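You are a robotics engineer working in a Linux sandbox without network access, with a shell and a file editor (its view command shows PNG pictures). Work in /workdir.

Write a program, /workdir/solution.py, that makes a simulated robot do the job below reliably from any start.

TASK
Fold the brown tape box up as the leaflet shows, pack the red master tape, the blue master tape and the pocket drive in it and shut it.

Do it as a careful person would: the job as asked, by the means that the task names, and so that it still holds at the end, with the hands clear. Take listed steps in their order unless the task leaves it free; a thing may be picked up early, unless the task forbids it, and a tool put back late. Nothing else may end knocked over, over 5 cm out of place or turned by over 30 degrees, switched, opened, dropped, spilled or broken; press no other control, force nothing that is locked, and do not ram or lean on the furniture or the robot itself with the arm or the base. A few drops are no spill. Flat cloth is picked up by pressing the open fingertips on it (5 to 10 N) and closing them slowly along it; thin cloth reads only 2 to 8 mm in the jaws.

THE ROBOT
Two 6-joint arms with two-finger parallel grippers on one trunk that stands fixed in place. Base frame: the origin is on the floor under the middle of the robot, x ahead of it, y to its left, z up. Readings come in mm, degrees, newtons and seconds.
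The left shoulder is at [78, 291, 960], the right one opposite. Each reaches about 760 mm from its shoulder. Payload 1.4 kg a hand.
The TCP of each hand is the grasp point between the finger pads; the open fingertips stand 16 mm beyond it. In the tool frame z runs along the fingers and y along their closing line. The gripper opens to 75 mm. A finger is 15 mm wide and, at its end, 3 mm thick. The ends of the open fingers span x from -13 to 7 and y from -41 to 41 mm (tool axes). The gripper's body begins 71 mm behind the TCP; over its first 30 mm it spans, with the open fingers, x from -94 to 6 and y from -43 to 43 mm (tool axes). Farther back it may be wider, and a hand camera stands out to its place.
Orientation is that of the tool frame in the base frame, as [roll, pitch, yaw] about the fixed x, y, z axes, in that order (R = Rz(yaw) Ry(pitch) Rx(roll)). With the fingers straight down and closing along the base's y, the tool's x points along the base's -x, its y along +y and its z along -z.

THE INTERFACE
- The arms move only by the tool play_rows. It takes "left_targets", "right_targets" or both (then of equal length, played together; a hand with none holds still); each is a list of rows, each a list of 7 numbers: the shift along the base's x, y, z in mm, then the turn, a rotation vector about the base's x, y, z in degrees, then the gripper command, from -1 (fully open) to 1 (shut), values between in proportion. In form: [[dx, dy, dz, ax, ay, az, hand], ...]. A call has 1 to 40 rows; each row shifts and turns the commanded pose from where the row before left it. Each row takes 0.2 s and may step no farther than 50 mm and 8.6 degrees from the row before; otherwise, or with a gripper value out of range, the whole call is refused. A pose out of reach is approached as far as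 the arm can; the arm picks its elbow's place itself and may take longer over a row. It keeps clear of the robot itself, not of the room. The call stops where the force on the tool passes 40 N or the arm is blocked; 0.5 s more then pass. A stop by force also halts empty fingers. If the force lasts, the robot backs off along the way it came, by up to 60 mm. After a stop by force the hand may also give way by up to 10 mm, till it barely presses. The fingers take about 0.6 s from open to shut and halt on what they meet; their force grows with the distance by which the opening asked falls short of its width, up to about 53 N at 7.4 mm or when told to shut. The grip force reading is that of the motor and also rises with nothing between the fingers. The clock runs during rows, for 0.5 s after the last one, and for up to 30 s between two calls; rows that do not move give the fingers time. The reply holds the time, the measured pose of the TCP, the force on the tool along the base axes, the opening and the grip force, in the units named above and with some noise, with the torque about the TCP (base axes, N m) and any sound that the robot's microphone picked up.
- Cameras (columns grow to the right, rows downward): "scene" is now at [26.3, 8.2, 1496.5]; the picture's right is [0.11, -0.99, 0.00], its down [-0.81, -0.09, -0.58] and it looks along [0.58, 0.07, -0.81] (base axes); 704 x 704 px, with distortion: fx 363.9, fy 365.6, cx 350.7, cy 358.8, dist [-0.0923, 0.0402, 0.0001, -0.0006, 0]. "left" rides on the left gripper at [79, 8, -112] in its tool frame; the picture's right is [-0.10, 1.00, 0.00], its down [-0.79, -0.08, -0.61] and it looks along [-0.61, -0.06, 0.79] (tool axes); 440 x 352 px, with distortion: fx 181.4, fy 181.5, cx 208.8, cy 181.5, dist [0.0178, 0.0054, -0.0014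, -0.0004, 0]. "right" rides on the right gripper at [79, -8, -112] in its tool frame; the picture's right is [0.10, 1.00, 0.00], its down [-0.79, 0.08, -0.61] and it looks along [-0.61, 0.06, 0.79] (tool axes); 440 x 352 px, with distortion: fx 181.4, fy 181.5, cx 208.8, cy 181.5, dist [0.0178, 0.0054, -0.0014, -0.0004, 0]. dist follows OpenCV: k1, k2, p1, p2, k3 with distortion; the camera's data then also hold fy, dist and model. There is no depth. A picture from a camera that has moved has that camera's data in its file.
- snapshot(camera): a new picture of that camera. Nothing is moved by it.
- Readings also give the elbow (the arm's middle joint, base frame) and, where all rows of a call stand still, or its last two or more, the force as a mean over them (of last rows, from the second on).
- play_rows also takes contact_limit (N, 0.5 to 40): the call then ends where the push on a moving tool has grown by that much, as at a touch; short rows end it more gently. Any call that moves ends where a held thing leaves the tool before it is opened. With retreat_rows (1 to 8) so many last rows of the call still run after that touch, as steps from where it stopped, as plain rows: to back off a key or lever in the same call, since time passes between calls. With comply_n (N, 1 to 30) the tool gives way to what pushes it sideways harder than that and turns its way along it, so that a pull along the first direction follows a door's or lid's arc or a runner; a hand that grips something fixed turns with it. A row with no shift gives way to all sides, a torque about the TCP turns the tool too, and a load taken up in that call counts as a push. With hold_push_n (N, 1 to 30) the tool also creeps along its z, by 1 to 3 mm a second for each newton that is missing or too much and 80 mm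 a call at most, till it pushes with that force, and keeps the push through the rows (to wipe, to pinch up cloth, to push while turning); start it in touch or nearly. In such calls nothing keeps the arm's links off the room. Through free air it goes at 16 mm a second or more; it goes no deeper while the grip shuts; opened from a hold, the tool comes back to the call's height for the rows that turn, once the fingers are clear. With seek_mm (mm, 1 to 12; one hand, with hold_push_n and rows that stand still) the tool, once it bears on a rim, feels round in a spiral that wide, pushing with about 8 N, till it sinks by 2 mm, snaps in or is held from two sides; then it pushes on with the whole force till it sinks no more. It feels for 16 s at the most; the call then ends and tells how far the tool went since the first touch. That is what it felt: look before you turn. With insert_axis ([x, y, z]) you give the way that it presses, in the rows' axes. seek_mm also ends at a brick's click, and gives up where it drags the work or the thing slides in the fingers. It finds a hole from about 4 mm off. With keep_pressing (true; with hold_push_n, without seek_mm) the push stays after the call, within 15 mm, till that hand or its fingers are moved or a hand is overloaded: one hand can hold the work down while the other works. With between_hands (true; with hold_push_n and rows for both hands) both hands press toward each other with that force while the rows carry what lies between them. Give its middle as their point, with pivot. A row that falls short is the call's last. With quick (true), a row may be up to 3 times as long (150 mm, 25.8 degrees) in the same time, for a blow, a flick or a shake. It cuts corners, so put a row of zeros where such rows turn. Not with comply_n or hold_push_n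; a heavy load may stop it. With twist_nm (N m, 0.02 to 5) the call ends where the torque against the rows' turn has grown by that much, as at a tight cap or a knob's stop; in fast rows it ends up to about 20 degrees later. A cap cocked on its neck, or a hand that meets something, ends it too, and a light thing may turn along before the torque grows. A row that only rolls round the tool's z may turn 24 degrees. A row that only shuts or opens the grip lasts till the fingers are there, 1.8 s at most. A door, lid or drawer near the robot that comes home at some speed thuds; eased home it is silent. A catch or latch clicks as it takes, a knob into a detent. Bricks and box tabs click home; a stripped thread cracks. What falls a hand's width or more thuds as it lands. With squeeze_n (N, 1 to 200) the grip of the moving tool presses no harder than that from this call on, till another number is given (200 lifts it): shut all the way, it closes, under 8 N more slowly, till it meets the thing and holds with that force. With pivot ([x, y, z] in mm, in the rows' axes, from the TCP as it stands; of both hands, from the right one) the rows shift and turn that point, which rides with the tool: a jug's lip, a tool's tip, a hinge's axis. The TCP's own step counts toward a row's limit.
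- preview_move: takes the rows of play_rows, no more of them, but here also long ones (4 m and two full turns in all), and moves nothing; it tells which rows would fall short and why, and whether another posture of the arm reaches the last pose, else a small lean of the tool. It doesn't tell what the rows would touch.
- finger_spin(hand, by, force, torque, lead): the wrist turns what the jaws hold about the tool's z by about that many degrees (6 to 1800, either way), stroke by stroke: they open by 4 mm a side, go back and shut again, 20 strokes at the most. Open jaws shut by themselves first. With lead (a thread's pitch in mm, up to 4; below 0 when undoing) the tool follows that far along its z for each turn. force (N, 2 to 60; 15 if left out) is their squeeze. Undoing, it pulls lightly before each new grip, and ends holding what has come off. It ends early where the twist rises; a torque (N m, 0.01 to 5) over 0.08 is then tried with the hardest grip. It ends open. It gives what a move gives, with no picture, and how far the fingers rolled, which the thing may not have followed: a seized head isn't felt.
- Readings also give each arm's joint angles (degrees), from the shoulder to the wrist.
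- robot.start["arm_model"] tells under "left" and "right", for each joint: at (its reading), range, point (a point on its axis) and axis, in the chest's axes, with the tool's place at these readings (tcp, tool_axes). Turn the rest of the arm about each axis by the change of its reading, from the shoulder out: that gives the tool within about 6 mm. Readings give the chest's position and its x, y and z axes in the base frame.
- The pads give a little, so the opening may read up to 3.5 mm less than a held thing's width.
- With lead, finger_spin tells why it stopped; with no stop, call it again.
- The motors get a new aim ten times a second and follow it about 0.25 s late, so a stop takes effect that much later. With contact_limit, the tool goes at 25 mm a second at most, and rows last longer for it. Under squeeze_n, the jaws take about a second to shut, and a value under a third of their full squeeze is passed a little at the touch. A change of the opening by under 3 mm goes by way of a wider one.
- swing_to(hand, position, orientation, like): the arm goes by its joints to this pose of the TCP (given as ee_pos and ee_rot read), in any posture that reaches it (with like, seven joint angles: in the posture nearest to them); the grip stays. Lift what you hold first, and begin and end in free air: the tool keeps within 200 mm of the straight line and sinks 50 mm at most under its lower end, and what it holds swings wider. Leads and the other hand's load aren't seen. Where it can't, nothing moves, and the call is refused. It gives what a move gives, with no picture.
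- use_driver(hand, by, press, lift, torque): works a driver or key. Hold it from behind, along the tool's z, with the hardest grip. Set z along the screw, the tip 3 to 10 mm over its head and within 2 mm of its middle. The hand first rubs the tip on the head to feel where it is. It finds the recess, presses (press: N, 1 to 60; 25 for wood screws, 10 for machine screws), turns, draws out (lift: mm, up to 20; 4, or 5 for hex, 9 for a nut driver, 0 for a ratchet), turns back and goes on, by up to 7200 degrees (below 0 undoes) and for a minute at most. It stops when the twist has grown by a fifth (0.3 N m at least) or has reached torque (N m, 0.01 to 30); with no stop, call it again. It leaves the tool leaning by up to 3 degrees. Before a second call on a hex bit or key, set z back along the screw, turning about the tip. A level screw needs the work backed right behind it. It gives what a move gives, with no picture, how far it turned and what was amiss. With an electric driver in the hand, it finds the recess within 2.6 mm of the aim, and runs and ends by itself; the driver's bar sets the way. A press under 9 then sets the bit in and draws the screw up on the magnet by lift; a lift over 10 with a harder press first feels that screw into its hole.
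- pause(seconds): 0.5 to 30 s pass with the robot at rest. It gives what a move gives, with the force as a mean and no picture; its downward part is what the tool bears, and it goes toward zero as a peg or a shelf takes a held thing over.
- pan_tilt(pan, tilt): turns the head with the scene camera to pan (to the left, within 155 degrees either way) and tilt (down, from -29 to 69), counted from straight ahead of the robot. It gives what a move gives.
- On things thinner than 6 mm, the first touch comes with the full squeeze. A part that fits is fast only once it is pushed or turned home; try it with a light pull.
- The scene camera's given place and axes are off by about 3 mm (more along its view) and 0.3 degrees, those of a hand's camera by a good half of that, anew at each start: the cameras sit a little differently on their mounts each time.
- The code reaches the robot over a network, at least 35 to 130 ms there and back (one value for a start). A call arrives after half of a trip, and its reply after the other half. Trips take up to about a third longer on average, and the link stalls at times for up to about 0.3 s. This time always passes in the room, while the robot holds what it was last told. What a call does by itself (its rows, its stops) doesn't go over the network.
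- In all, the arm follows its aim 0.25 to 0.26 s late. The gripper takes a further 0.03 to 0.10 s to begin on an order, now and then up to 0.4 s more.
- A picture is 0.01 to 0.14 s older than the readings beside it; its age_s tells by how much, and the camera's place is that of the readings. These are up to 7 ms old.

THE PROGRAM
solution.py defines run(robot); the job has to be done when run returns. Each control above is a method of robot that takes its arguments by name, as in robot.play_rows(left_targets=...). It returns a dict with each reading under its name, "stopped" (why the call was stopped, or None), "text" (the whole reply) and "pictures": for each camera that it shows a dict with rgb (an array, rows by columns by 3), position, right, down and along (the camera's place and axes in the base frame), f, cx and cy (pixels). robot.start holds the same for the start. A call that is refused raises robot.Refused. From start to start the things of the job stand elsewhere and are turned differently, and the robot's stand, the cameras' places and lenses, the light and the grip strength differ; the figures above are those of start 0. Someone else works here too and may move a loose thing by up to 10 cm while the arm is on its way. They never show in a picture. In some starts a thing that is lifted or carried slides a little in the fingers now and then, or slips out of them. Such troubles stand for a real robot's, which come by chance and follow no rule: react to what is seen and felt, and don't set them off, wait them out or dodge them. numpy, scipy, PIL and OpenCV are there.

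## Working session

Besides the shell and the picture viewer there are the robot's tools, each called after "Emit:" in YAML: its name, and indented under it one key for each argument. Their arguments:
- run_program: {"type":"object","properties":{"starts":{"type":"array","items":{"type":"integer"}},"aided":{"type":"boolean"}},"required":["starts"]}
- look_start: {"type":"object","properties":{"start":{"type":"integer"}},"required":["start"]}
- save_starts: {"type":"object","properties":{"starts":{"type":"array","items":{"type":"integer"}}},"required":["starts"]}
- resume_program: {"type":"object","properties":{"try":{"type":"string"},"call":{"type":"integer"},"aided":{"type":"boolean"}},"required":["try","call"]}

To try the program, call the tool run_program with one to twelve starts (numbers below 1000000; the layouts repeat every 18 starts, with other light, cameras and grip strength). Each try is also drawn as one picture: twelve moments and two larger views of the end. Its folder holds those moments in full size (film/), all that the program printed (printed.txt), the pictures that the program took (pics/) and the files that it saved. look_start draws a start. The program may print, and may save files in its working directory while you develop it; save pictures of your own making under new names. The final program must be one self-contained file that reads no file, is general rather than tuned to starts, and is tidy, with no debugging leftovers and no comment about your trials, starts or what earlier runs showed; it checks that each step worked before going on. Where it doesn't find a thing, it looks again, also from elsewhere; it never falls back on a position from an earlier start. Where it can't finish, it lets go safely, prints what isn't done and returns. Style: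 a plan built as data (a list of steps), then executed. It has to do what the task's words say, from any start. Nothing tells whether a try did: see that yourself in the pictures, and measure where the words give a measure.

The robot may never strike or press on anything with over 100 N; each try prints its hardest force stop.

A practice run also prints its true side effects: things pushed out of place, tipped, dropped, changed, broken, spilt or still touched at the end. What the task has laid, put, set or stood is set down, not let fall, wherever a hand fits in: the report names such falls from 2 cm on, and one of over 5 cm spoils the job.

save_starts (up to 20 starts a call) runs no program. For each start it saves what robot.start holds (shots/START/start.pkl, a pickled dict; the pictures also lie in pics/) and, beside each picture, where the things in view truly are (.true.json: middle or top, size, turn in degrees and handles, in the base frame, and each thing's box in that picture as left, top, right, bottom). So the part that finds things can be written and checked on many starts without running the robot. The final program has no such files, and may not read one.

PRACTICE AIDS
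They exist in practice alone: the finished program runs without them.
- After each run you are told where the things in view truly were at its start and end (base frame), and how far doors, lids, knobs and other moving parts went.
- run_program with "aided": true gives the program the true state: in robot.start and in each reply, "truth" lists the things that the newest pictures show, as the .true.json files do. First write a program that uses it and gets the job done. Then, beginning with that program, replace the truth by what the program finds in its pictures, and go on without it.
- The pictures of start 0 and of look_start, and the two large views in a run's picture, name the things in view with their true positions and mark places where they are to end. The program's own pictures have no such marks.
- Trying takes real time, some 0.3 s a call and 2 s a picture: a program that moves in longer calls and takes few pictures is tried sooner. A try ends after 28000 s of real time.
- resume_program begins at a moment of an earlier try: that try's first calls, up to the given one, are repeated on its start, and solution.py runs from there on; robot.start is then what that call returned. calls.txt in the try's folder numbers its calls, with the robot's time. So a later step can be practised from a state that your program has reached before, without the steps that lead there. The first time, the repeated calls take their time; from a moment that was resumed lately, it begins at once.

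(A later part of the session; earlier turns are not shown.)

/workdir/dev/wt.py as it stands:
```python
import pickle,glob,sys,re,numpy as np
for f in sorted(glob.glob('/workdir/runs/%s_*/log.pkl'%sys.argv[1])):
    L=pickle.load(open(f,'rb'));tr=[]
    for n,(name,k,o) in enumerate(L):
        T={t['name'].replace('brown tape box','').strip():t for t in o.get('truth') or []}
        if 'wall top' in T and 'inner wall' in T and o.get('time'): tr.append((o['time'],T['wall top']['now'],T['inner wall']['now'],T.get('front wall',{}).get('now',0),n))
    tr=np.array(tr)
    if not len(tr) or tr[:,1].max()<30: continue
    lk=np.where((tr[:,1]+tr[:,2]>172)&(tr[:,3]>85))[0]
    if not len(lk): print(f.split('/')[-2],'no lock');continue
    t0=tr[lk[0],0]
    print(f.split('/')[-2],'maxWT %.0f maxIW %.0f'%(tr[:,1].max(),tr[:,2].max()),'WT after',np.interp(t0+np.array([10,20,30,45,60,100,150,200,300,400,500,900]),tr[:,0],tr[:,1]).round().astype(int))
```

```bash
cd /workdir; cat src/p5_job.py src/p6_fold.py | head -c 29000
```

```text
# ---------------------------------------------------------------- what is known of the scene

class Job:
    """The robot, and where the box and the things are."""

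    def __init__(self, robot):
        self.rig = Rig(robot)
        self.eyes = Eyes(self.rig)
        self.items, self.packed, self.desk_edge, self.guesses = {}, [], None, [{}]
        self.misled = {name: [] for name in ITEMS}

    @property
    def box(self):
        return self.eyes.box

    def expect(self, *guesses):
        """The box is about to be worked on; its creases will be at one of these guesses when it is next seen."""
        self.guesses = list(guesses)
        self.eyes.moved()

    def see(self, camera, find, doubts, guesses=None):
        """Brings the box's pose, its creases and the arm's errors up to date; gives the view, if it shows the box."""
        view = self.eyes.take(camera)
        for amount in doubts:
            self.eyes.doubt(amount, camera)
            found = find(view, guesses or self.guesses)
            check(self, view, found, guesses or self.guesses, 'overview' * (find == self.eyes.locate))  # DEV
            if found:
                self.guesses = [{}]
                return view
        return None

    def look(self, camera, guesses=None, least=0.45):
        return self.see(camera, lambda view, guesses: self.eyes.fit(view, guesses, least=least), (0.2, 1.0), guesses)

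    def overview(self):
        """Finds the box with the head's camera, the hands out of the way; where that fails, the head turns and looks again."""
        self.rig.park(*HANDS)
        for doubts in ((0.3, 1.0, 2.0), (0.3,), (0.3,)):
            view = self.see("scene", self.eyes.locate, doubts)
            if view:
                return view
            self.rig.turn_head()
        raise Trouble("the box is not to be seen")

    def find_items(self):
        """Finds the things that lie on the desk; a faint match is taken only when other views show no better one."""
        names = [name for name in ITEMS if name not in self.packed and name != self.rig.carrying]
        for least in (0.3, 0.3, 0.2):
            view = self.overview()
            found = self.eyes.items(view, names, self.items, self.misled)
            [check_item(self, view, name, *found[name]) for name in names]  # DEV
            unseen = [name for name in names if found[name][0] < least]
            if not unseen:
                self.items.update({name: pose for name, (_, pose) in found.items()})
                return
            self.rig.turn_head()
        raise Trouble("the %s is not to be seen" % unseen[0])

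    def approach(self, hand, aim, height=75.0, from_above=False, least=0.45):
        """Takes a hand to the goal that aim gives, and looks, until the box is seen where it was taken to be.

        A blurred or shaded view from the hand may show fewer edges, as long as the head's camera finds the box.
        """
        for _ in range(3):
            goal, guesses = aim(), self.guesses
            self.rig.travel(height, **{hand: goal})
            if from_above:
                self.look("scene")
            if not self.look(hand, guesses, least):
                if not self.look("scene", guesses):
                    raise Trouble("the box is not where it was")
                self.look(hand, guesses, 0.3)
            if np.linalg.norm(aim().place - goal.place) < 15:
                return
        raise Trouble("the box does not keep still")

    def station(self, purpose):
        """The pose of the box at which the hands reach what they have to, with the box well on the desk.

        To get behind the lid the left arm swings wide, so the box then lies to the right, away from the room's side wall.
        """
        edge = self.desk_edge
        near = max(310, edge + 16)
        return vec(*{"far side": (max(395, edge + 60), 140, 18),
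                     "near side": (near + 80, 130, 22),
                     "walls": (max(402, edge + 60), 128, 12 if edge < 175 else 6 if edge < 275 else 0),
                     "far wing": (max(388, edge + 80), 20, 8),
                     "near wing": (near + 138, 5, 12),
                     "flap": (max(410, edge + 90), 10, 4),
                     "packing": (max(400, edge + 70), 15, 0),
                     "lid": (max(398, edge + 68), -62, 0)}[purpose])


def survey(job):
    """Finds the desk and the box, and learns the arms' errors from the hands' views of the blank."""
    job.desk_edge = job.eyes.desk_edge(job.overview())
    say('desk', job.desk_edge)  # DEV
    left = max(230.0, job.box.origin[1] + 20)
    for height, spin in ((140, 0), (100, 80)):
        job.rig.travel(**{hand: Goal(vec(340, y, TABLE + height), rz(-side_of(hand) * spin) @ DOWN, OPEN)
                          for hand, y in zip(HANDS, (left, left - 300))})
        for hand in HANDS:
            job.look(hand)
    job.overview()
    job.eyes.trust_head()


# ---------------------------------------------------------------- pressing and sliding

def press_down(goal, force):
    """Sinks gently from above a goal and builds up a push."""
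    return [goal.but(place=goal.place + 12 * Z, pace=16.0), goal.but(pace=6.0), goal.but(force=-force * Z, rows=4)]


def lift_off(rig, hand, height=30.0):
    goal = rig.goal[hand].eased()
    rig.go(hand, goal, goal.but(place=goal.place + 8 * Z, rows=1), goal.but(place=goal.place + height * Z, rows=1, pace=25.0))


def slide(rig, hand, goal, shift, push, grip):
    """Presses the fingertips on a flat thing and drags it along; grip is the share of the push that friction takes."""
    pulling = goal.but(force=push * (grip * unit(shift) - Z), rows=2)
    end = pulling.but(place=goal.place + shift, pace=9.0)
    rig.go(hand, *press_down(goal, push), pulling, end, end.but(rows=2))
    tell(JOB, hand, 'slid', Frame(vec(0, 0, TABLE), np.eye(3)))  # DEV
    rig.go(hand, end.but(place=vec(*rig.where(hand)[:2], goal.place[2]), force=-push * Z, rows=2))
    lift_off(rig, hand)


def fingertips_on(rig, hand, spot, elbow):
    """The shut fingertips on a spot, the hand leaning as far as it has to in order to reach it."""
    outward = atan2d(*(spot - shoulder(hand))[1::-1])
    leaning = [Goal(spot, rz(outward) @ ry(-lean) @ rz(-90 * side_of(hand)) @ DOWN, 0) for lean in range(0, 64, 3)]
    return next((goal for goal in leaning if rig.reaches(hand, goal, elbow)), leaning[-1])


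def hold_down(job, hand, y, push, lean):
    """Presses the shut fingertips on the box, the hand leaning away from the other one."""
    goal = lambda height: Goal(job.box.at(0, y, height), job.box.axes @ rx(-side_of(hand) * lean) @ DOWN, 0)
    job.approach(hand, lambda: goal(70))
    job.rig.go(hand, *press_down(goal(1), push))


def bring_box(job, pose, good=lambda: False):
    """Slides the box toward a pose until it is there or otherwise lies well."""
    for _ in range(7):
        if good() or np.all(np.abs(job.eyes.pose - pose) < (9, 14, 3.5)):
            return
        if not shift_box(job, pose) and not drag_box(job, pose):
            return
        job.overview()
        say('  moved', REC.angles())  # DEV
    raise Trouble("the box would not slide into place")


def shift_box(job, pose):
    """Takes the box by a standing wall and slides it to a pose; says whether there was a wall within reach."""
    rig, eyes = job.rig, job.eyes

    def way(grip):
        _, x, y, spin = grip
        start = eyes.pose
        count = int(max(2, np.linalg.norm(pose[:2] - start[:2]) / 40, abs(pose[2] - start[2]) / 6))
        return [Goal(frame.at(x, y, 30), frame.axes @ rz(spin) @ DOWN, 0, pace=16.0)
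                for frame in map(on_table, np.linspace(start, pose, count + 1))]
    grips = [(hand, 0, -94, 0) for hand in HANDS[::-1] if eyes.angle("inner wall") > 75]
    grips += [(hand, side * 92, y, spin) for side, name in ((1, "far side"), (-1, "near side")) if eyes.angle(name) > 70
              for hand in HANDS for y in (30, 0, 55, -40) for spin in (-90, 90)]
    grip = next((grip for grip in grips if all(rig.reaches(grip[0], goal, 8) and goal.place[0] > 255 for goal in way(grip))), None)
    if grip is None:
        return False
    hand, over = grip[0], lambda goal: goal.but(place=goal.place + 45 * Z, opening=40)
    job.approach(hand, lambda: over(way(grip)[0]))
    path = way(grip)
    rig.go(hand, over(path[0]), path[0].but(opening=40), path[0], path[0].but(rows=3), *path[1:], path[-1].but(rows=2))
    rig.go(hand, path[-1].but(opening=40, rows=2), over(path[-1]))
    eyes.moved(pose, 8.0)
    return True


def drag_box(job, pose):
    """Presses on the base and drags the box, which hardly turns that way, toward a pose; says whether that could help."""
    goal = lambda height: fingertips_on(job.rig, "left", job.box.at(0, 55, height), 25)
    shift = lambda: on_table(pose).at(0, 55) - job.box.at(0, 55)
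    if np.linalg.norm(shift()) < 9:
        return False
    job.approach("left", lambda: goal(70))
    slide(job.rig, "left", goal(1), unit(shift()) * min(130.0, np.linalg.norm(shift())), 7.0, 0.55)
    job.eyes.moved(spread=30.0)
    return True


# ---------------------------------------------------------------- folding panels up

PUSH, SEAT, LOW, STEEP = 20.0, 13.0, 20.0, 52.0
# For each panel: a place on its crease, its width, the hand's spin, and the hand's greatest leans in lifting it and in pressing it over.
PINCHES = {"far side": ((91.5, 10, 0), 51.5, -90, (53, 48)), "near side": ((-91.5, -10, 180), 51.5, -90, (53, 48)),
           "far wing": ((86.5, 255, 0), 43.5, -90, (53, 35)), "near wing": ((-86.5, 255, 180), 43.5, -90, (43, 35)),
           "flap": ((-20, 331, 90), 40.0, 0, (53, 35))}


def rest_angle(bend):
    """The angle to which a crease springs back."""
    return 0.63 * (bend - 14)


class Pinch:
    """Folds a panel with one hand: one fingertip presses the card inside the crease, the other takes the panel's edge."""

    def __init__(self, job, crease):
        self.job, self.rig, self.hand, self.crease = job, job.rig, "left", crease
        self.bias, self.slips, self.relief = 0.0, 0, 0.0
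        self.spot, self.span, self.spin, self.leans = PINCHES[crease]

    def goal(self, inset, tilt, width, order, push=0.0, inward=0.0, outer=0.0, height=0.0, box=None, **timing):
        """The inner fingertip stands inset from the crease; the hand leans inward by tilt."""
        box, push = box or self.job.box, min(push, max(SEAT, push - self.relief))
        frame, upright = box.child(*self.spot), box.axes @ rz(self.spin) @ DOWN
        out, along = frame.axes[:, 0], frame.axes[:, 1]
        tips = [fingertip(side * np.sign(upright[:, 1] @ out), width) for side in (-1, 1)]
        return Goal(frame.at(-inset, 0, height), turn(-tilt * along) @ upright, order, tips[0],
                    [(tips[0], -push * Z - inward * out), (tips[1], -outer * Z)], **timing)

    def lookout(self, angle):
        """From where the hand's camera tells best how steep the panel stands."""
        return self.goal(15 if angle < STEEP else 60, 0, OPEN, OPEN, height=72)

    def lean(self, box, steep=False):
        """How far the hand can lean in a stroke on a low or a steep panel with the box at a place; 0 if it cannot work there."""
        can = lambda inset, tilt, width, push: self.rig.exerts(self.hand, self.goal(inset, tilt, width, width, push, box=box))
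        if not all(can(inset, -3, OPEN, push) for inset in (19, 50) for push in (0, PUSH)):
            return 0.0
        return next((tilt for tilt in np.arange(self.leans[steep], 26, -2.0)
                     if (steep or can(21, tilt, 50, 12)) and can(50, tilt if steep else min(tilt, 35), 30, PUSH + 2)), 0.0)

    def station(self):
        """The pose of the box for this panel, far enough from the robot's body to leave some room for slipping."""
        poses = [self.job.station(self.crease) + shift * X for shift in range(0, 61, 4)]
        return next((pose for pose in poses if self.lean(on_table(pose - 14 * X))), poses[0])

    def well_placed(self, station):
        box = self.job.box
        on_desk = min(box.child(*self.spot).origin[0] - 4, box.at(0, 70)[0] - 30) > self.job.desk_edge
        turnable = max(self.job.eyes.angle(name) for name in ("far side", "near side")) > 70
        near = np.all(np.abs(self.job.eyes.pose - station) < (50, 75, 24 if turnable else 90))
        return on_desk and near and self.lean(box) >= max(27, self.lean(on_table(station)) - 6)

    def width_for(self, inset, bend, tilt):
        """The opening at which the outer finger holds the panel at an angle, by its edge or, farther on, by its face."""
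        if bend <= 90 + tilt:
            return self.span * cosd(bend - tilt) + inset * cosd(tilt) + 1.5 * sind(bend - 2 * tilt)
        return (inset * sind(bend) + 1.5 * cosd(bend) + 1.5) / sind(bend - tilt)

    def stroke(self, angle, final):
        """Bends a panel on from the angle at which it stands; gives the angles at which it may stand afterwards."""
        inset = min(22 + angle / 2, self.span + 2, OPEN - 6 - self.span * cosd(angle) - 6 * np.clip((angle - 15) / 30, 0, 1))
        inset = min(inset, 20.0) if angle < LOW else inset
        tilt = max(27.0, self.lean(self.job.box, bool(angle >= STEEP)) - self.relief)
        self.seat(inset, 4.0 * (angle < 8))
        outcomes = (self.pry if angle < LOW else self.lift if angle < STEEP else self.press_over)(angle, inset, tilt, final)
        self.leave(inset if angle >= LOW else 8.0)
        return outcomes

    def seat(self, inset, outer):
        """Stands the inner fingertip on the card; where it lands amiss, it is raised and aimed anew."""
        rig, hand, crease = self.rig, self.hand, self.job.box.child(*self.spot)
        at = lambda height, push=0.0, **more: self.goal(inset + self.bias, -3, OPEN, OPEN, push, height=height, **more)
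        rig.aim(hand, at(72), at(28, pace=16.0), at(14, pace=7.0), squeeze=200)
        for tries_left in (2, 1, 0):
            rig.go(hand, at(0, pace=5.0), at(0, SEAT, outer=outer, rows=3))
            miss = crease.local(rig.where(hand, at(0).point))[0] + inset
            self.seated = (round(miss), round(self.bias), 2 - tries_left)  # DEV
            if abs(miss) < 3.5 or not tries_left:
                return
            rig.go(hand, at(0, rows=2), at(16, pace=8.0))
            self.bias = np.clip(self.bias + 0.8 * miss, -9, 9)
            rig.go(hand, at(14, rows=2))

    def pry(self, angle, inset, tilt, _):
        """Pinches a flat panel's edge and raises it by leaning the hand; after each slip the fingertips bear on harder."""
        rig, hand, reach, order = self.rig, self.hand, self.span * cosd(angle) - 2, 24.0
        push, inward = PUSH + min(6, 1.5 * self.slips), min(6.5, 3.5 + self.slips)
        shut = self.goal(inset, -3, inset + reach, order, push - 3, inward - 2, 3.0 * (angle < 8))
        rig.goal[hand] = rig.goal[hand].but(opening=order)
        rig.go(hand, shut.but(rows=3), shut.but(rows=1), squeeze=10)
        slack = np.clip(rig.width(hand) - reach, 0, 26)
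        inset = -self.job.box.child(*self.spot).local(rig.where(hand, self.goal(0, 0, rig.width(hand), order).point))[0]
        trace = ['%.0f/%.0f' % (slack, inset)]  # DEV

        def leaning(lean):
            late = np.interp(lean, (24, 45), (0, 1))
            return self.goal(inset - 0.6 * late * slack, lean, reach + (1 - late) * slack, order,
                             push + late * (12 - push), inward * (1 - 0.7 * late), pace=6.8)
        for leans, squeeze in (((-3, 7, 16), 12), ((24, (24 + tilt) / 2, tilt, tilt, tilt), 14)):
            rig.go(hand, *map(leaning, leans), squeeze=squeeze)
            trace.append('w%.0f F%s a%.0f' % (rig.width(hand), rig.force(hand).round().astype(int), REC.truth.get(self.crease, {}).get('now', 0)))  # DEV
            held = rig.width(hand) > order + 6
            if not held:
                break
        if held:
            rig.go(hand, leaning(tilt).but(rows=10))
        self.slips += not held
        say('  pry from %.0f tilt %.0f:' % (angle, tilt), *trace, self.seated, REC.angles())  # DEV
        rig.goal[hand] = self.goal(inset - 0.6 * slack, leans[-1], rig.width(hand), rig.width(hand), 10)
        return rest_angle(tilt + angle + 6) + vec(0, -8, 8) if held else vec(angle + 4, angle + 14)

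    def lift(self, angle, inset, tilt, final):
        """Squeezes a slanting panel's edge lightly and raises it by leaning the hand; the jaws follow it as it comes up."""
        rig, hand, way = self.rig, self.hand, []
        order = max(6.0, self.width_for(inset, min(final, 148), tilt))
        shut = self.goal(inset, -3, inset + self.span * cosd(angle), order, SEAT, 1)
        rig.goal[hand] = rig.goal[hand].but(opening=order)
        rig.go(hand, shut.but(rows=3), shut.but(rows=1), squeeze=11)
        w0 = rig.width(hand)  # DEV
        for lean in np.linspace(-3, tilt, 2 + int(tilt / 8)):
            bend = lean + np.degrees(np.arcsin(min(0.96, sind(angle) + inset / self.span * sind(lean))))
            way.append(self.goal(inset, lean, self.width_for(inset, bend, lean), order, np.interp(lean, (10, 40), (18, 12)), 1, pace=6.8))
        rig.go(hand, way[0].but(rows=2), *way[1:], way[-1].but(rows=3), squeeze=11)
        rig.go(hand, way[-1].but(rows=10))
        rig.goal[hand] = self.goal(inset, tilt, rig.width(hand), rig.width(hand), 10)
        say('  lift from %.0f tilt %.0f: w %.0f>%.0f' % (angle, tilt, w0, rig.width(hand)), self.seated, REC.angles())  # DEV
        if rig.width(hand) > order + 6:
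            bend = tilt + max(10, np.degrees(np.arccos(min(1, (rig.width(hand) + 4) / self.span))))
            return 0.6 * (bend - 13) + vec(0, -8, 8)
        return vec(angle + 4, angle + 14, 72)

    def press_over(self, angle, inset, tilt, final):
        """Pushes a steep panel over to final degrees with the outer finger."""
        rig, hand, way = self.rig, self.hand, []
        for bend in np.r_[np.linspace(angle + 10, 75 + tilt, 5), np.linspace(min(final, 90 + tilt), final, 4)]:
            lean = np.clip(bend - 65, 0, tilt)
            width = min(OPEN, self.width_for(inset, bend, lean))
            way.append(self.goal(inset, lean, width, width - 1, PUSH - 1, 4.5, pace=7.0))
        rig.go(hand, *way, squeeze=16)
        rig.go(hand, way[-1].but(rows=20))
        say('  over from %.0f tilt %.0f w %.0f/%.0f' % (angle, tilt, rig.width(hand), way[-1].opening), self.seated, rig.force(hand).round(), REC.angles())  # DEV
        rest = max(angle, rest_angle(final - 5))
        return np.linspace(rest, angle, 1 + int(np.ceil((rest - angle) / 10)))

    def leave(self, inset):
        """Opens the jaws as the hand comes upright, so that the panel springs back freely."""
        tilt = np.degrees(np.arccos(-self.rig.goal[self.hand].axes[2, 2]))
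        self.rig.go(self.hand, self.goal(inset, tilt / 2, OPEN, OPEN, 6.0, rows=6, pace=11.0),
                    self.goal(inset, 0, OPEN, OPEN, rows=2, pace=14.0), self.goal(inset, -3, OPEN, OPEN, height=9),
                    self.goal(inset, -3, OPEN, OPEN, height=72), squeeze=200)


def bend_ears_back(job, side):
    """A side that is pressed over brings its ears down on the blank, which bends them back a little."""
    for name in EARS:
        if PANELS[name][0] == side:
            job.eyes.folded(name, -6, 5.0)


def fold_panel(job, crease, target, final):
    """Bends a panel over, stroke by stroke and in the end to final degrees, until it stays at an angle when let go.

    After a stroke that was stopped, the next ones push and lean a little less.
    """
    pinch, eyes = Pinch(job, crease), job.eyes
    station, full_strokes = pinch.station(), 0
    for _ in range(24):
        bring_box(job, station, lambda: pinch.well_placed(station))
        if crease not in job.guesses[0]:
            job.guesses = [{crease: max(0.0, eyes.angle(crease))}]
        lookout = job.guesses[0][crease]
        job.approach(pinch.hand, lambda: pinch.lookout(lookout), from_above=True)
        angle = max(0.0, eyes.angle(crease))
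        if angle >= target - 3 * max(0, full_strokes - 1):
            return
        if pinch.lean(job.box):
            try:
                outcomes = pinch.stroke(angle, final + 3 * min(2, full_strokes))
                full_strokes += angle >= STEEP
                if angle >= STEEP:
                    bend_ears_back(job, crease)
            except Stopped as error:
                say('  stopped', str(error)[20:70], REC.angles())  # DEV
                outcomes, pinch.relief = np.arange(angle, 92, 10.0), min(6.0, pinch.relief + 2)
            job.expect(*[{crease: outcome} for outcome in outcomes])
    raise Trouble("the %s does not stay up" % crease)


# For each ear: the signs of its x and y, how far it is turned, and the least angle at which it has to stay.
EARS = {"far back ear": (1, 1, 173, 85), "near back ear": (-1, 1, 165, 85), "far front ear": (1, -1, 152, 76), "near front ear": (-1, -1, 152, 76)}


def fold_ears(job):
    """Turns the ears in, one hand holding the blank down, and once more those that spring back too far."""
    for more, leeway in ((0, 0), (6, 0), (6, 8), (0, 8)):
        names = [name for name, (*_, least) in EARS.items() if job.eyes.angle(name) < least - leeway]
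        say('  ears', {SHORT[name]: round(job.eyes.angle(name)) for name in EARS}, REC.angles())  # DEV
        if not names:
            return
        bring_box(job, job.station("walls"))
        hold_down(job, "right", -190, 17, 42)
        for name in names:
            side, end, target, _ = EARS[name]
            fold_ear(job, name, side, end, target + more)
        lift_off(job.rig, "right", 50)
        job.overview()
    raise Trouble("the ears do not stay in")


def fold_ear(job, crease, side, end, target):
    """Grips an ear and turns it round its crease; side and end are the signs of its x and y."""
    rig, hand = job.rig, "left"
    sense, arm = side * end, 46.0 if side > 0 or end > 0 else 34.0

    def goal(angle, opening, height=28.0):
        place = vec(side * 92, end * 93.5, height) + rz(sense * angle) @ Y * end * arm
        return Goal(job.box.at(*place), job.box.axes @ rz(sense * (angle - 90)) @ DOWN, opening, pace=16.0)
    start, rest = job.eyes.angle(crease) - 4, min(91, rest_angle(target))
    first = next((angle for angle in np.arange(start, 95, 3.0) if rig.reaches(hand, goal(angle, 0))), None)
    if first is None:
        raise Trouble("the %s is out of reach" % crease)
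    wide = min(OPEN, 44 + 1.6 * (first - start))
    job.approach(hand, lambda: goal(first, wide, 72))
    job.expect(*[{crease: angle} for angle in np.arange(rest, min(start, 0) - 26, -12.0)])
    rig.go(hand, goal(first, wide, 72), goal(first, wide))
    for way in ([goal(first, 0).but(rows=3), goal(first, 0).but(rows=2)],
                [*[goal(angle, 0) for angle in np.linspace(first, target, 15)], goal(target, 0).but(rows=14)]):
        rig.go(hand, *way)
        say('  ear %.0f %.0f' % (start, first), rig.width(hand), REC.angles())  # DEV
        if rig.width(hand) < 0.8:
            raise Trouble("the %s is not in the jaws" % crease)
    rig.go(hand, *[goal(angle, 0) for angle in np.linspace(target, rest + 4, 5)[1:]], goal(rest, 26).but(rows=2), goal(rest, 26, 72).but(pace=25.0))
    job.guesses = [{}]
    job.eyes.folded(crease, rest, 5.0)


# ---------------------------------------------------------------- the front wall

FLEX = 0.3      # mm that a fingertip gives way for each newton, unseen by the readings


def follow(job, hand, goals, gain=0.15, most=8.0, sideways=1.0, near=7.0):
    """Goes through goals one call at a time and adds force where the hand lags behind."""
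    rig, extra = job.rig, np.zeros(3)
    for goal in goals:
        for _ in range(3):
            rig.go(hand, goal.but(force=goal.force + extra))
            lag = (goal.place + FLEX * (goal.force + extra) - rig.where(hand, goal.point)) * vec(sideways, sideways, 1)
            tell(job, hand, 'f%s' % (job.box.axes.T @ extra)[1:].round())  # DEV
            if rig.width(hand) > goal.opening + 10:
                raise Trouble("card is jammed in the jaws")
            extra = np.clip(extra + gain * lag, -most, most)
            if np.linalg.norm(lag) < near:
                break


WALL_TOP = vec(-10, -97, 52.5)
FRONT_LOCKED = {"front wall": 90, "wall top": 82, "inner wall": 98, "near front ear": 90, "far front ear": 90}
FRONT_SPRUNG = [{"front wall": wall, "wall top": top, "inner wall": inner}
                for wall, top, inner in ((51, 45, 50), (51, 34, 72), (51, 45, 10), (51, 5, 5), (68, 22, 3), (30, 5, 5), (28, 10, 72))]


def is_locked(job):
    return all(job.eyes.angle(crease) > FRONT_LOCKED[crease] - 16 for crease in ("front wall", "wall top", "inner wall"))


def fold_front(job):
    """Stands the front wall up and rolls the inner wall down over the ears until its tabs lock."""
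    rig, eyes = job.rig, job.eyes
    if not is_locked(job):
        bring_box(job, job.station("walls"))
        wall, bent = eyes.angle("front wall"), eyes.angle("wall top") + eyes.angle("inner wall")
        if wall < 15:
            raise_front(job)
        hold_square(job)
        if bent > 78:
            catch_front(job, wall)
        else:
            bent = max(0.0, bent) * (wall >= 15)
            stand_front(job, wall, bent)
        if bent > 78 or bend_over(job, bent):
            lock_front(job)
        leave_front(rig)
        rig.park("right")
        rig.go("left", rig.goal["left"].eased())
        rig.go("left", rig.goal["left"].but(opening=OPEN, rows=2), squeeze=200)
        lift_off(rig, "left", 70)
        job.overview()
    if is_locked(job):
        press_front(job)
        job.expect(FRONT_LOCKED, *FRONT_SPRUNG)
        job.overview()
    if not is_locked(job):
        raise Trouble("the inner wall did not lock")
    for crease in ("wall top", "inner wall"):
        eyes.pin(crease, FRONT_LOCKED[crease])


def hold_square(job):
    """One left fingertip holds the base down while the other finger holds the near side upright, as a stop for the front wall."""
    def goal(height, width, push=0.0, **timing):
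        axes = job.box.axes @ rx(-18) @ rz(-90) @ DOWN
        inner = fingertip(np.sign(axes[:, 1] @ job.box.axes[:, 0]), width)
        return Goal(job.box.at(-35, 45, height), axes, width, inner, [(inner, -push * Z)], **timing)
    job.approach("left", lambda: goal(72, OPEN), least=0.33)
    job.rig.go("left", goal(72, OPEN), goal(12, OPEN, pace=16.0), goal(1, OPEN, pace=6.0), goal(1, OPEN, 22, rows=4))
    job.rig.go("left", goal(1, 58, 22, rows=4).but(opening=46), goal(1, 58, 22, rows=3).but(opening=46), squeeze=8)
    tell(job, 'left', 'square')  # DEV


def raise_front(job):
    """The left hand lifts the box by an ear so that the right one gets under the inner wall."""
    rig = job.rig
    grip = lambda height, opening, roll=0: Goal(job.box.at(-64, -95.5, height), job.box.axes @ ry(roll) @ DOWN, opening)
    under = lambda y, z: Goal(job.box.at(-10, y, z), job.box.axes @ rx(52) @ DOWN, 0, pace=16.0)
    job.approach("right", lambda: under(-222, 60))
    job.approach("left", lambda: grip(72, 36))
    rig.move(left=[grip(28, 36), grip(28, 0).but(rows=3), grip(58, 0, 9).but(pace=10.0)], right=[under(-222, 9)])
    tell(job, 'left', 'lifted')  # DEV
    rig.go("right", under(-188, 12).but(pace=9.0))
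    tell(job, 'right', 'under')  # DEV
    rig.go("left", grip(44, 0, 5).but(pace=8.0), grip(44, 30, 5).but(rows=2), grip(84, 30))
    job.eyes.folded("front wall", 4, 5.0)
    job.eyes.moved(spread=10.0)


def upright_from(angle):
    """The direction, in the box's frame, of a front wall that is raised by an angle."""
    return vec(0, -cosd(angle), sind(angle))


def pushing_front(job, wall, direction, lean, width, force, lever):
    """The inner fingertip on the inner wall, which points along direction, with the front wall at the angle wall."""
    point, normal = fingertip(1, width + 3), upright_from(min(direction, 125) + 90)
    top = vec(-10, -97, 1.5) + 51 * upright_from(wall) + 2.5 * upright_from(wall + min(90, 1.5 * (direction - wall)))
    return Goal(job.box.at(*(top + lever * upright_from(direction) - 3 * normal)), job.box.axes @ rx(lean) @ DOWN, width, point,
                [(point, force * job.box.axes @ normal)], pace=12.0)


def stand_front(job, wall, bent):
    """Raises the front wall by the inner wall; where that is bent from it already, it is pushed close to the crease."""
    closer, firmer = np.interp(bent, (20, 50), (0, 10)), np.interp(bent, (20, 50), (0, 1.5))
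    stages = [pushing_front(job, angle, angle + bent, lean, width, 3 + firmer, lever - closer) for angle, lean, width, lever in
              ((8, 52, 0, 34), (20, 52, 0, 32), (32, 48, 0, 30), (44, 42, 0, 28), (56, 35, 10, 26), (68, 35, 30, 25), (80, 35, 50, 24))
              if angle > wall - 14]
    if wall >= 15:
        outside = stages[0].eased().but(place=stages[0].place - 55 * job.box.axes[:, 1], pace=20.0)
        job.approach("right
```

```bash
cd /workdir; python3 dev/wt.py '063'; grep -H "TROUBLE\|FAILED\|Traceback\|stopped" runs/063_*/log.txt | cut -c1-220
```

```text
063_start0 maxWT 98 maxIW 108 WT after [81 81 81 88 88 88 88 88 88 88 88 88]
063_start10 maxWT 98 maxIW 109 WT after [82 82 82 88 88 88 88 88 88 88 88 88]
063_start11 maxWT 99 maxIW 111 WT after [80 80 80 90 90 90 90 90 90 90 90 90]
063_start12 maxWT 98 maxIW 107 WT after [80 82 82 84 87 87 87 87 87 87 87 87]
063_start13 maxWT 95 maxIW 110 WT after [80 80 80 83 85 85 85 85 85 85 85 85]
063_start147 maxWT 98 maxIW 111 WT after [82 82 82 88 88 88 88 88 88 88 88 88]
063_start156 maxWT 98 maxIW 110 WT after [80 80 80 87 87 87 87 87 87 87 87 87]
063_start161 maxWT 99 maxIW 111 WT after [74 78 80 80 86 86 86 86 86 86 86 86]
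063_start162 maxWT 98 maxIW 112 WT after [83 83 83 87 87 87 87 87 87 87 87 87]
063_start2 maxWT 97 maxIW 109 WT after [81 80 80 85 85 85 85 85 85 85 85 85]
063_start5 maxWT 98 maxIW 109 WT after [80 80 80 85 85 85 85 85 85 85 85 85]
063_start9 maxWT 98 maxIW 110 WT after [79 79 79 86 86 86 86 86 86 86 86 86]
runs/063_start10/log.txt:#96   stopped stopped in row 13 (left hand): the force on the to box(409,119,0)20/0 fS=70
runs/063_start10/log.txt:#159   stopped stopped in row 21 (left hand): the force on the to box(461,130,0)27/0 nS=72
runs/063_start10/log.txt:#162 look s FAILED near side 73 0.56 0.45 s5 n177 d[-37.7  -6.2  -4. ] 
runs/063_start12/log.txt:#32   stopped stopped in row 5 (left hand): the force on the too box(362,147,0)-14/0 fS=9
runs/063_start12/log.txt:#100   stopped stopped in row 4 (left hand): the force on the too box(391,137,1)18/0 
runs/063_start13/log.txt:#27 TROUBLE a move was stopped: stopped in row 7 (right hand): the force on the tool passed its limit at 40 N (the readings are from after the stop); the commande  
runs/063_start147/log.txt:#149   stopped stopped in row 18 (left hand): the force on the to box(428,145,0)3/0 nS=37
runs/063_start161/log.txt:#232 TROUBLE a move was stopped: row 1 (row 1: the arm can't take that pose from this posture; short by 0.0 mm and 3.0 degrees) box(432,133,1)1/0  
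runs/063_start162/log.txt:#118   stopped stopped in row 4 (left hand): the force on the too box(388,150,0)-21/0 
runs/063_start162/log.txt:#201 look l FAILED   0.64 0.43 s3 n161 d[ 1.  -3.2  0.6] fS:88/78
runs/063_start162/log.txt:#201 look l FAILED   0.63 0.45 s1 n158 d[ 1.  -3.2  0.6] fS:88/78
runs/063_start2/log.txt:#103 look l FAILED far side 76 0.64 0.40 s0 n134 d[-1.4 -1.4 -0.1] 
runs/063_start2/log.txt:#128   stopped stopped in row 7 (left hand): the force on the too nS=13
runs/063_start5/log.txt:#121   stopped stopped in row 4 (left hand): the force on the too box(386,151,0)-22/0 fS=11
runs/063_start5/log.txt:#133   stopped stopped in row 9 (left hand): the force on the too box(379,155,0)-22/0 
runs/063_start5/log.txt:#212   stopped stopped in row 7 (left hand): the force on the too box(402,135,0)21/0 nS=14
runs/063_start9/log.txt:#106   stopped stopped in row 4 (left hand): the force on the too box(368,143,0)-10/0 
runs/063_start9/log.txt:#178   stopped stopped in row 7 (left hand): the force on the too box(398,141,0)18/0 nS=14
runs/063_start9/log.txt:#366 look r FAILED   0.57 0.51 s3 n301 d[-6.3 -2.4  0.2] WT:89/79
```

```bash
cd /workdir; sed -n '/^def stand_front/,$p' src/p6_fold.py; cat src/p8_lid.py src/p9_plan.py src/zz_dev.py
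```

```text
def stand_front(job, wall, bent):
    """Raises the front wall by the inner wall; where that is bent from it already, it is pushed close to the crease."""
    closer, firmer = np.interp(bent, (20, 50), (0, 10)), np.interp(bent, (20, 50), (0, 1.5))
    stages = [pushing_front(job, angle, angle + bent, lean, width, 3 + firmer, lever - closer) for angle, lean, width, lever in
              ((8, 52, 0, 34), (20, 52, 0, 32), (32, 48, 0, 30), (44, 42, 0, 28), (56, 35, 10, 26), (68, 35, 30, 25), (80, 35, 50, 24))
              if angle > wall - 14]
    if wall >= 15:
        outside = stages[0].eased().but(place=stages[0].place - 55 * job.box.axes[:, 1], pace=20.0)
        job.approach("right", lambda: outside.but(place=outside.place + 40 * Z), height=100.0)
        job.rig.go("right", outside)
    job.expect(FRONT_LOCKED, *FRONT_SPRUNG)
    job.rig.go("right", *stages)
    follow(job, "right", [pushing_front(job, 90, 90 + bent, 35, 62, 4 + firmer, 24 - closer)], 0.3, sideways=0.0, near=3.5)


def bend_over(job, bent):
    """Cranks the inner wall over the ears, pushing square to it wherever it has got to; says whether it lies level.

    The fingertip stays close to the wall's top, or else the inner crease gives way first and the tabs end too high.
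    At the end it slides out toward the tabs. The first push, against the ears, tells where the wall truly stands.
    """
    rig, box = job.rig, job.box
    tip = lambda: box.local(rig.where("right", rig.goal["right"].point))
    rig.go("right", rig.goal["right"].but(force=rig.goal["right"].force + 2 * box.axes @ upright_from(180 + bent), rows=3))
    rise = tip()[2] - WALL_TOP[2]
    felt = np.clip(tip()[1] - WALL_TOP[1] - (rise * sind(bent + 5) - 4) / cosd(bent + 5), -12, 12)
    error = 4 + (felt - 4) * cosd(bent) ** 2
    hinge, moment, outward, last = WALL_TOP + error * Y, 170.0, 0.0, 0.0
    job.eyes.state[POSE][:2] += 0.7 * error * box.axes[:2, 1]
    say('  hinge error %.0f' % error)  # DEV
    for _ in range(18):
        _, y, z = tip() - hinge
        radius, angle = np.hypot(y, z), atan2d(z, -y) % 360
        direction = angle + np.degrees(4 / radius)
        tell(job, 'right', 'd%.0f r%.0f m%.0f o%.0f' % (direction, radius, moment, outward))  # DEV
        if direction > 194 or (direction > 180 and radius > 29):
            return radius < 55
        wanted = np.interp(direction, (160, 180), (26, 35))
        moment, last = moment + 35 * (direction < min(last + 4, 180)), direction
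        outward = np.clip(0.5 * outward + 0.3 * (wanted - radius), -2, 7)
        push = min(moment / radius, np.interp(direction, (170, 185), (12, 7)))
        width = np.interp(direction, (112, 172), (62, 43))
        point = fingertip(1, width + 3)
        place = hinge + (radius + np.clip(wanted - radius, -4, 8)) * upright_from(min(angle + 13, 183))
        force = push * upright_from(direction + 95) + outward * upright_from(direction + 5)
        rig.go("right", Goal(box.at(*place), box.axes @ rx(np.interp(direction, (90, 180), (35, 13))) @ DOWN, width, point,
                             [(point, box.axes @ force)], pace=8.0, rows=2))
    return last > 174


def catch_front(job, wall):
    """Pushes a front wall that has sprung back upright again with the outer finger, the other one over the inner wall."""
    def pushing(angle, force, lift=0.0):
        outer, normal = fingertip(-1, 58), vec(0, sind(angle), cosd(angle))
        place = vec(-10, -97 - 39 * cosd(angle) - lift, 1.5 + 39 * sind(angle) + lift) - 2 * normal
        return Goal(job.box.at(*place), job.box.axes @ rx(np.interp(angle, (50, 90), (48, 22))) @ DOWN, 58, outer,
                    [(outer, force * job.box.axes @ normal)], pace=12.0)
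    job.approach("right", lambda: pushing(wall, 0, 40), height=100.0)
    job.expect(FRONT_LOCKED, *FRONT_SPRUNG)
    job.rig.go("right", pushing(wall, 0, 40), pushing(wall - 8, 0))
    follow(job, "right", [pushing(angle, 6) for angle in np.linspace(wall, 90, 4)[1:]], sideways=0.5)


def lock_front(job):
    """Presses the inner wall down, then shuts the jaws on both walls and rocks them until the tabs drop into their slots."""
    rig, box = job.rig, job.box
    if sabotage(1): return  # DEV

    def closing(width, height, push, lean):
        outer, inner = fingertip(-1, width), fingertip(1, width)
        return Goal(box.at(-10, -99, height), box.axes @ rx(lean) @ DOWN, width, outer, [(inner, -push * Z), (outer, 2 * box.axes @ Y)], pace=8.0)
    follow(job, "right", [closing(*stage) for stage in ((39, 38, 8, 9), (33, 24, 8, 5), (27, 14, 5, 2), (20, 10, 3, 0))], sideways=0.0)
    if sabotage(2): return  # DEV
    shut, clicks = closing(9, 10, 0, 0).but(opening=0), rig.clicks
    for _ in range(4):
        rig.go("right", shut.but(rows=3), shut.but(rows=5), squeeze=200)
        tell(job, 'right', 'shut')  # DEV
        if rig.clicks > clicks or rig.width("right") > 25:
            break
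        for lean in (-6, -12, 6):
            rig.go("right", closing(9, 10, 0, lean).but(opening=0, force=-8 * Z, rows=4), squeeze=24)
    rig.go("right", shut.but(rows=3), squeeze=10)


def leave_front(rig):
    loose = rig.goal["right"].eased().about(TIP)
    loose = loose.but(opening=max(26, min(OPEN, rig.width("right") + 14)))
    rig.go("right", loose, loose.but(place=vec(*loose.place[:2], TABLE + 118), pace=25.0, rows=1), squeeze=200)
    tell(JOB, 'right', 'off')  # DEV


def press_front(job):
    """Presses the inner wall home with the flank of the shut fingers."""
    goal = lambda height: Goal(job.box.at(-10, -81, height), job.box.axes @ rx(48) @ DOWN, 0)
    job.approach("right", lambda: goal(80))
    pressing = goal(48).but(force=job.box.axes @ vec(0, -4, -24), rows=5)
    job.rig.go("right", goal(80), goal(58).but(pace=10.0), goal(48).but(pace=5.0), pressing, pressing.but(rows=12))
    tell(job, 'right', 'top')  # DEV
    lift_off(job.rig, "right", 35)
    job.eyes.moved()


# ---------------------------------------------------------------- the lid

LID_SHUT = {"back wall": 90, "lid": 90, "flap": 90}
LID_SPRUNG = [{"back wall": wall, "lid": lid, "flap": 66} for wall, lid in ((88, 76), (86, 58), (68, 52), (50, 46), (50, 12), (12, 0))]
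LOW_HINGE, TOP_HINGE = (96, 1.5), (96, 52.5)


def on_lid(box, hinge, lever, angle, lean, force=0.0, **timing):
    """The shut left fingertips on the outside of the lid, which points along an angle from a hinge."""
    along, normal = vec(0, cosd(angle), sind(angle)), vec(0, -sind(angle), cosd(angle))
    return Goal(box.at(*(vec(-10, *hinge) + lever * along - 4 * normal)), box.axes @ rx(-lean) @ DOWN, 0, TIP,
                [(TIP, force * box.axes @ normal)], **{"pace": 20.0, **timing})


def shoehorn(box, lean, force=3.0, back=0.0, **timing):
    """The right hand's inner finger laid over the front wall, as a ramp for the flap; back draws it out along its length."""
    pad = fingertip(1, 40) - 8 * Z
    axes = box.axes @ rx(lean) @ DOWN
    push = force * box.axes @ vec(0, -0.35, -0.94)
    return Goal(box.at(0, -89.5, 54) - back * axes[:, 2], axes, 40, pad, [(pad, push)], **timing).but(under_card=True)


def is_shut(job):
    return job.eyes.angle("lid") > 83 and job.eyes.angle("back wall") > 82


def shut_lid(job):
    """Swings the lid over, leads the flap in behind the front wall and presses the lid home."""
    eyes = job.eyes
    if is_shut(job):
        job.rig.travel(150.0, left=on_lid(job.box, TOP_HINGE, 152, 162, 25))
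        job.expect(LID_SHUT, *LID_SPRUNG)
    else:
        station = job.station("lid")
        bring_box(job, station, lambda: eyes.angle("lid") > 30 and np.all(np.abs(eyes.pose - station) < (35, 35, 12)))
        (raise_lid if eyes.angle("back wall") + eyes.angle("lid") < 120 else reach_lid)(job)
        tuck_lid(job)
    press_lid(job)
    job.overview()
    if not is_shut(job):
        raise Trouble("the lid does not stay shut")


def raise_lid(job):
    """The right hand holds the front wall while the left one gets behind the lid and pushes it up."""
    rig, eyes = job.rig, job.eyes
    clamp = lambda height, opening: Goal(job.box.at(0, -94, height), job.box.axes @ DOWN, opening, pace=16.0)
    job.approach("right", lambda: clamp(75, 30))
    rig.go("right", clamp(75, 30), clamp(32, 30), clamp(32, 0).but(rows=3), clamp(32, 0).but(force=-6 * Z, rows=3), squeeze=16)
    tell(job, 'right', 'clamp')  # DEV
    wall, slope = eyes.angle("back wall"), eyes.angle("back wall") + eyes.angle("lid")
    if slope < 25:
        lift_lid(job)
        box = job.box
        way = [on_lid(box, LOW_HINGE, *stage) for stage in ((287, 32, 25), (266, 7, 46), (205, 8, 60))]
    else:
        start = max(8, min(wall, slope) - 25)
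        job.approach("left", lambda: on_lid(job.box, LOW_HINGE, 275, start, 42), height=300.0)
        job.expect(LID_SHUT, *LID_SPRUNG)
        box = job.box
        way = [on_lid(box, LOW_HINGE, 200, start, 55)]
    rig.go("left", *way)
    tell(job, 'left', 'under')  # DEV
    if sabotage(6): raise Trouble('sabotage')  # DEV
    rig.go("left", *[on_lid(box, LOW_HINGE, 205, angle, lean, 1) for angle, lean in ((20, 60), (35, 60), (50, 55), (65, 50), (80, 45), (92, 40))
                     if angle > slope - 40], on_lid(box, TOP_HINGE, 155, 105, 35, 1.5), on_lid(box, TOP_HINGE, 152, 118, 30, 1.5))
    tell(job, 'left', '118')  # DEV
    rig.go("right", clamp(32, 30).but(rows=3), shoehorn(box, 10, 0, -8).but(place=box.at(0, -85, 54), pace=10.0), shoehorn(box, 30, 1, pace=14.0), squeeze=200)


def lift_lid(job):
    """Lifts the flat lid by its flap, so that it stays a little off the desk."""
    flap = job.eyes.angle("flap")

    def by_flap(angle, opening, out=16.0):
        place = vec(-20, *LOW_HINGE) + rx(angle) @ vec(0, 235 + out * cosd(flap), out * sind(flap))
        return Goal(job.box.at(*place), job.box.axes @ rx(angle + flap - 90) @ DOWN, opening, pace=20.0)
    job.approach("left", lambda: by_flap(0, 44, 70))
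    job.expect(LID_SHUT, *LID_SPRUNG)
    job.rig.go("left", by_flap(0, 44, 70), by_flap(0, 44), by_flap(0, 0).but(rows=3), *[by_flap(angle, 0) for angle in (10, 20, 30, 42, 55)],
               by_flap(55, 0).but(rows=12))
    tell(job, 'left', 'flap up')  # DEV
    job.rig.go("left", *[by_flap(angle, 0) for angle in (42, 30, 20)], by_flap(20, 40).but(rows=2), by_flap(20, 40, 65))
    tell(job, 'left', 'flap off')  # DEV


def reach_lid(job):
    """Brings both hands to a lid that has sprung back and stands over the box."""
    rig, slope = job.rig, job.eyes.angle("back wall") + job.eyes.angle("lid")
    job.approach("right", lambda: shoehorn(job.box, 55, 0, 45), height=100.0)
    rig.travel(260.0, left=on_lid(job.box, TOP_HINGE, 152, slope - 22, 25))
    job.expect(LID_SHUT, *LID_SPRUNG)
    rig.go("right", shoehorn(job.box, 55, 0, 45).but(place=shoehorn(job.box, 55, 0, 45).place + 5 * Z), shoehorn(job.box, 55, 0).but(place=job.box.at(0, -87, 58)))


def tuck_lid(job):
    """Lowers the flap on the right hand's finger, which then steepens and lets it slide in."""
    rig, box = job.rig, job.box
    lid = lambda angle, force, **timing: on_lid(box, TOP_HINGE, 152, angle, 25, force, **timing)
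    if sabotage(3): raise Trouble('sabotage')  # DEV
    rig.go("right", shoehorn(box, 55, pace=14.0), shoehorn(box, 55, rows=2))
    tell(job, 'right', 'horn')  # DEV
    slope = atan2d(*(box.local(rig.where("left")) - (0, *TOP_HINGE))[:0:-1])
    rig.go("left", *[lid(angle, 2.0, pace=14.0) for angle in np.linspace(min(slope, 150), 160, 5)[1:]], lid(160, 2.0, rows=2))
    tell(job, 'left', '160')  # DEV
    if rig.where("left")[2] > rig.goal["left"].place[2] + 30:
        raise Trouble("the lid is caught on a wall")
    if sabotage(4): raise Trouble('sabotage')  # DEV
    rig.move(right=[shoehorn(box, 40, 5, pace=10.0), shoehorn(box, 24, 5, pace=10.0), shoehorn(box, 24, 5, rows=2)], left=[lid(160, 4.0, rows=2)])
    tell(job, 'right', 'swept')  # DEV
    follow(job, "left", [lid(angle, force, pace=6.0) for angle, force in ((165, 5), (170, 7), (174, 9))], 0.3, sideways=0.0, near=6.0)
    tell(job, 'right', 'tucked')  # DEV
    if sabotage(5): raise Trouble('sabotage')  # DEV
    rig.go("right", shoehorn(box, 34, 2, pace=8.0), shoehorn(box, 40, 0, 14, pace=6.0), shoehorn(box, 45, 0, 60))
    tell(job, 'right', 'out')  # DEV


def press_lid(job):
    lid = lambda angle, force, rows: on_lid(job.box, TOP_HINGE, 152, angle, 25, force, pace=6.0, rows=rows)
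    job.rig.go("left", lid(178, 8, 6), lid(180, 14, 5), lid(180, 14, 10))
    tell(job, 'left', 'press')  # DEV
    gap = job.box.local(job.rig.where("left"))[2] - TOP_HINGE[1]
    lift_off(job.rig, "left", 60)
    if gap > 12:
        raise Trouble("the lid does not go home")


# ---------------------------------------------------------------- the plan

PLAN = [
    ("find the box", survey),
    ("put the things aside", clear_desk),
    ("fold up the far side", fold_panel, "far side", 82, 153),
    ("fold up the near side", fold_panel, "near side", 78, 153),
    ("fold in the ears", fold_ears),
    ("roll and lock the front wall", fold_front),
    ("fold up the far wing", fold_panel, "far wing", 87, 164),
    ("fold up the near wing", fold_panel, "near wing", 88, 165),
    ("fold up the flap", fold_panel, "flap", 60, 126),
    ("pack the red tape", pack, "red tape", 39, -36, 90),
    ("pack the blue tape", pack, "blue tape", -39, -36, 90),
    ("pack the pocket drive", pack, "pocket drive", -5, 47, 0),
    ("press the front wall home", press_front),
    ("shut the lid", shut_lid),
]
ATTEMPTS = 6


def attempt(job, action, arguments):
    """Does one step; after a trouble it clears the hands, looks anew and tries again. Gives the last trouble, if any."""
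    trouble = None
    for _ in range(ATTEMPTS):
        try:
            if trouble:
                job.rig.back_off()
                job.overview()
            action(job, *arguments)
            return None
        except Exception as error:
            trouble = error
            print("trouble:", error)
            say('TROUBLE', str(error)[:150], REC.angles(), '' if isinstance(error, Trouble) else traceback.format_exc()[-700:])  # DEV
    return trouble


def run(robot):
    job = Job(robot)
    globals()['JOB'] = job  # DEV
    for index, (title, action, *arguments) in enumerate(PLAN):
        say('=====', title, 't=%.0f' % job.rig.reading['time'], REC.angles())  # DEV
        trouble = attempt(job, action, arguments)
        if trouble and GO_ON: continue  # DEV
        if trouble:
            with contextlib.suppress(Trouble, robot.Refused):
                job.rig.back_off()
                job.rig.park(*HANDS)
            print("Not done: %s (%s)." % ("; ".join(step[0] for step in PLAN[index:]), trouble))
            return
    print("The box is folded, packed and shut.")


# ================================================================ DEV
import pickle, time, os, glob, traceback
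np.set_printoptions(suppress=True, precision=1, linewidth=220)
CAL={'left':vec(0.04,0.14,0.42,2.73,0.65,1.93,0.03,0.23,0.31,22.4,.6,2.7),'right':vec(-0.15,-0.11,-0.79,1.62,0.16,1.13,0.03,0.25,0.72,8.9,.4,2.1)}
NAMES={'right side':'far side','left side':'near side','right front ear':'far front ear','left front ear':'near front ear','right back ear':'far back ear','left back ear':'near back ear','right lid wing':'far wing','left lid wing':'near wing','lid flap':'flap'}
SHORT={'far side':'fS','near side':'nS','far front ear':'fFE','near front ear':'nFE','far back ear':'fBE','near back ear':'nBE','far wing':'fW','near wing':'nW','flap':'fl','front wall':'FW','wall top':'WT','inner wall':'IW','back wall':'BW','lid':'lid'}
class Rec:
    def __init__(s,r,n0=0):
        s._r=r; s.start=r.start; s.Refused=r.Refused; s.n0=n0; s.log=[('start',{},{k:v for k,v in r.start.items() if k!='pictures'})]; s.f=open('log.txt','w'); s.truth={}; s.told={}; s.views=[]; s.items=[]; s.fresh=set(); s.see(r.start)
    def see(s,o):
        T=o.get('truth') or []
        if T: s.fresh=set(); s.items=[t for t in T if 'box' not in t['name']] or s.items
        for t in T:
            n=t['name'].replace('brown tape box','').strip(); n=NAMES.get(n,n); s.truth[n]=t; s.fresh.add(n)
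    def __getattr__(s,n):
        def f(**k):
            t0=time.time(); o=getattr(s._r,n)(**k); o['wall']=time.time()-t0; s.log.append((n,k,{a:b for a,b in o.items() if a!='pictures'})); s.see(o); return o
        return f
    def n(s): return s.n0+len(s.log)-1
    def p(s,*a): print('#%d'%s.n(),*a,file=s.f,flush=True)
    def save(s): s.p('wall %.0f'%sum(l[2].get('wall',0) for l in s.log),'sim',max(l[2].get('time') or 0 for l in s.log)); pickle.dump(s.log,open('log.pkl','wb')); DRY or [pickle.dump(s.views[i:i+20],open('views%02d.pkl'%(i//20),'wb')) for i in range(0,len(s.views),20)]
    def angles(s):
        b=s.truth.get('')
        if not b or 'centre' not in b: return ''
        
        t='box(%d,%d,%d)%d/%d '%(*b['centre'][:2],b['centre'][2]-751,b['yaw'],b['tilt']);old,s.lastbox=s.__dict__.get('lastbox'),t
        return (t if t!=old else '')+' '.join('%s=%.0f'%(SHORT[k],t['now']) for k,t in s.truth.items() if k in SHORT and k in s.fresh and s.news(k,t))
    def news(s,k,t):
        if abs(t.get('now',0)-s.told.get(k,0))<1.5: return False
        s.told[k]=t.get('now',0);return True
REC=None
try: RUN=int(os.path.basename(os.getcwd())[:3]);START=int(os.getcwd().split('start')[-1])
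except ValueError: RUN=START=0
def say(*a): REC.p(*a)
def tell(job,hand,tag='',frame=None):
    rig=job.rig;f=frame or job.box;g=rig.goal[hand]
    say(tag,hand[0],'want',f.local(g.place).round().astype(int),'is',f.local(rig.where(hand,g.point)).round().astype(int),'F',(f.axes.T@rig.force(hand)).round().astype(int),'w%.0f'%rig.width(hand),REC.angles(),[l[:60] for l in rig.reading['text'].split('\n') if not l.startswith(('left','right','time','chest','head','stop'))] or '')
SAB={}
def sabotage(k):
    if SAB.get(START)==k: SAB.pop(START);say('SABOTAGE',k);return True
AIMS=False;DRY=False;GO_ON=False;OVERRIDE=False;STOP=99
def keep(job,view,**k):
    if not DRY: REC.views.append(dict(n=REC.n(),cam=view.camera,pic=view.picture,joints=view.joints,openings=view.openings,laden=view.laden,state=job.eyes.state.copy(),cov=job.eyes.covariance.astype('f'),truth={n:t['now'] if 'now' in t else (t.get('centre'),t.get('yaw')) for n,t in REC.truth.items()},items=REC.items,**k))
def check(job,view,found,guesses,tag=''):
    tag=tag or next(iter(guesses[0]),'');E=job.eyes;keep(job,view,found=found,tag=tag,guesses=guesses,prior=job.eyes.before);b=REC.truth.get('');L=getattr(E,'last',((0,0),0,0));txt=''
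    if b:
        d=E.pose-vec(*b['centre'][:2],b['yaw']);bad={n:t['now'] for n,t in REC.truth.items() if n in SHORT and 'now' in t and n in REC.fresh and abs(E.angle(n)-t['now'])>(3 if n==tag else 9)}
        txt='d%s '%d+' '.join('%s:%.0f/%.0f'%(SHORT[n],E.angle(n),a) for n,a in bad.items())
        if OVERRIDE:
            for n,a in bad.items():
                if abs(E.angle(n)-a)>6 and (n!=tag or OVERRIDE>1): E.folded(n,a,2.)
            if OVERRIDE>1 and np.abs(d).max()>22: E.state[:3]-=d
    if (tag in CREASES and view.camera!='scene' and (not b or tag in bad)) or not found or (b and (set(bad)-{tag} or np.abs(d).max()>9)) or min(L[0])<.6: say('look',view.camera[0],'' if found else 'FAILED',tag,'%.0f'%E.angle(tag) if tag in CREASES else '','%.2f %.2f s%.0f n%d'%(*L[0],L[1],L[2]),txt)
def check_item(job,view,name,score,pose):
    keep(job,view,item=name,score=score,pose=pose);T=[t for t in REC.items if ('drive' in t['name'])==('drive' in name)];e=''
    if T: t=min(T,key=lambda t:np.hypot(*(pose[:2]-t['centre'][:2])));e=np.r_[pose[:2]-t['centre'][:2],wrap(pose[2]-t['yaw'],180)]
    if view.camera!='scene' or score<.48 or (T and np.abs(e).max()>11): say('item',view.camera[0],name,'%.2f'%score,pose.round(),e)
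def safe(f):
    def g(*a,**k):
        try: f(*a,**k)
        except Exception: say('HOOK',traceback.format_exc()[-200:])
    return g
check,check_item,tell=safe(check),safe(check_item),safe(tell)
real_run=run
def run(robot):
    global REC
    REC=Rec(robot);del PLAN[STOP:]
    try: real_run(REC)
    except Exception: say('Traceback '+traceback.format_exc()[-900:])
    finally: say('END',REC.angles());REC.save()
_doubt=Eyes.doubt
def doubt(self,*a): _doubt(self,*a);self.before=(self.state.copy(),self.covariance.astype('f'))
Eyes.doubt=doubt
```

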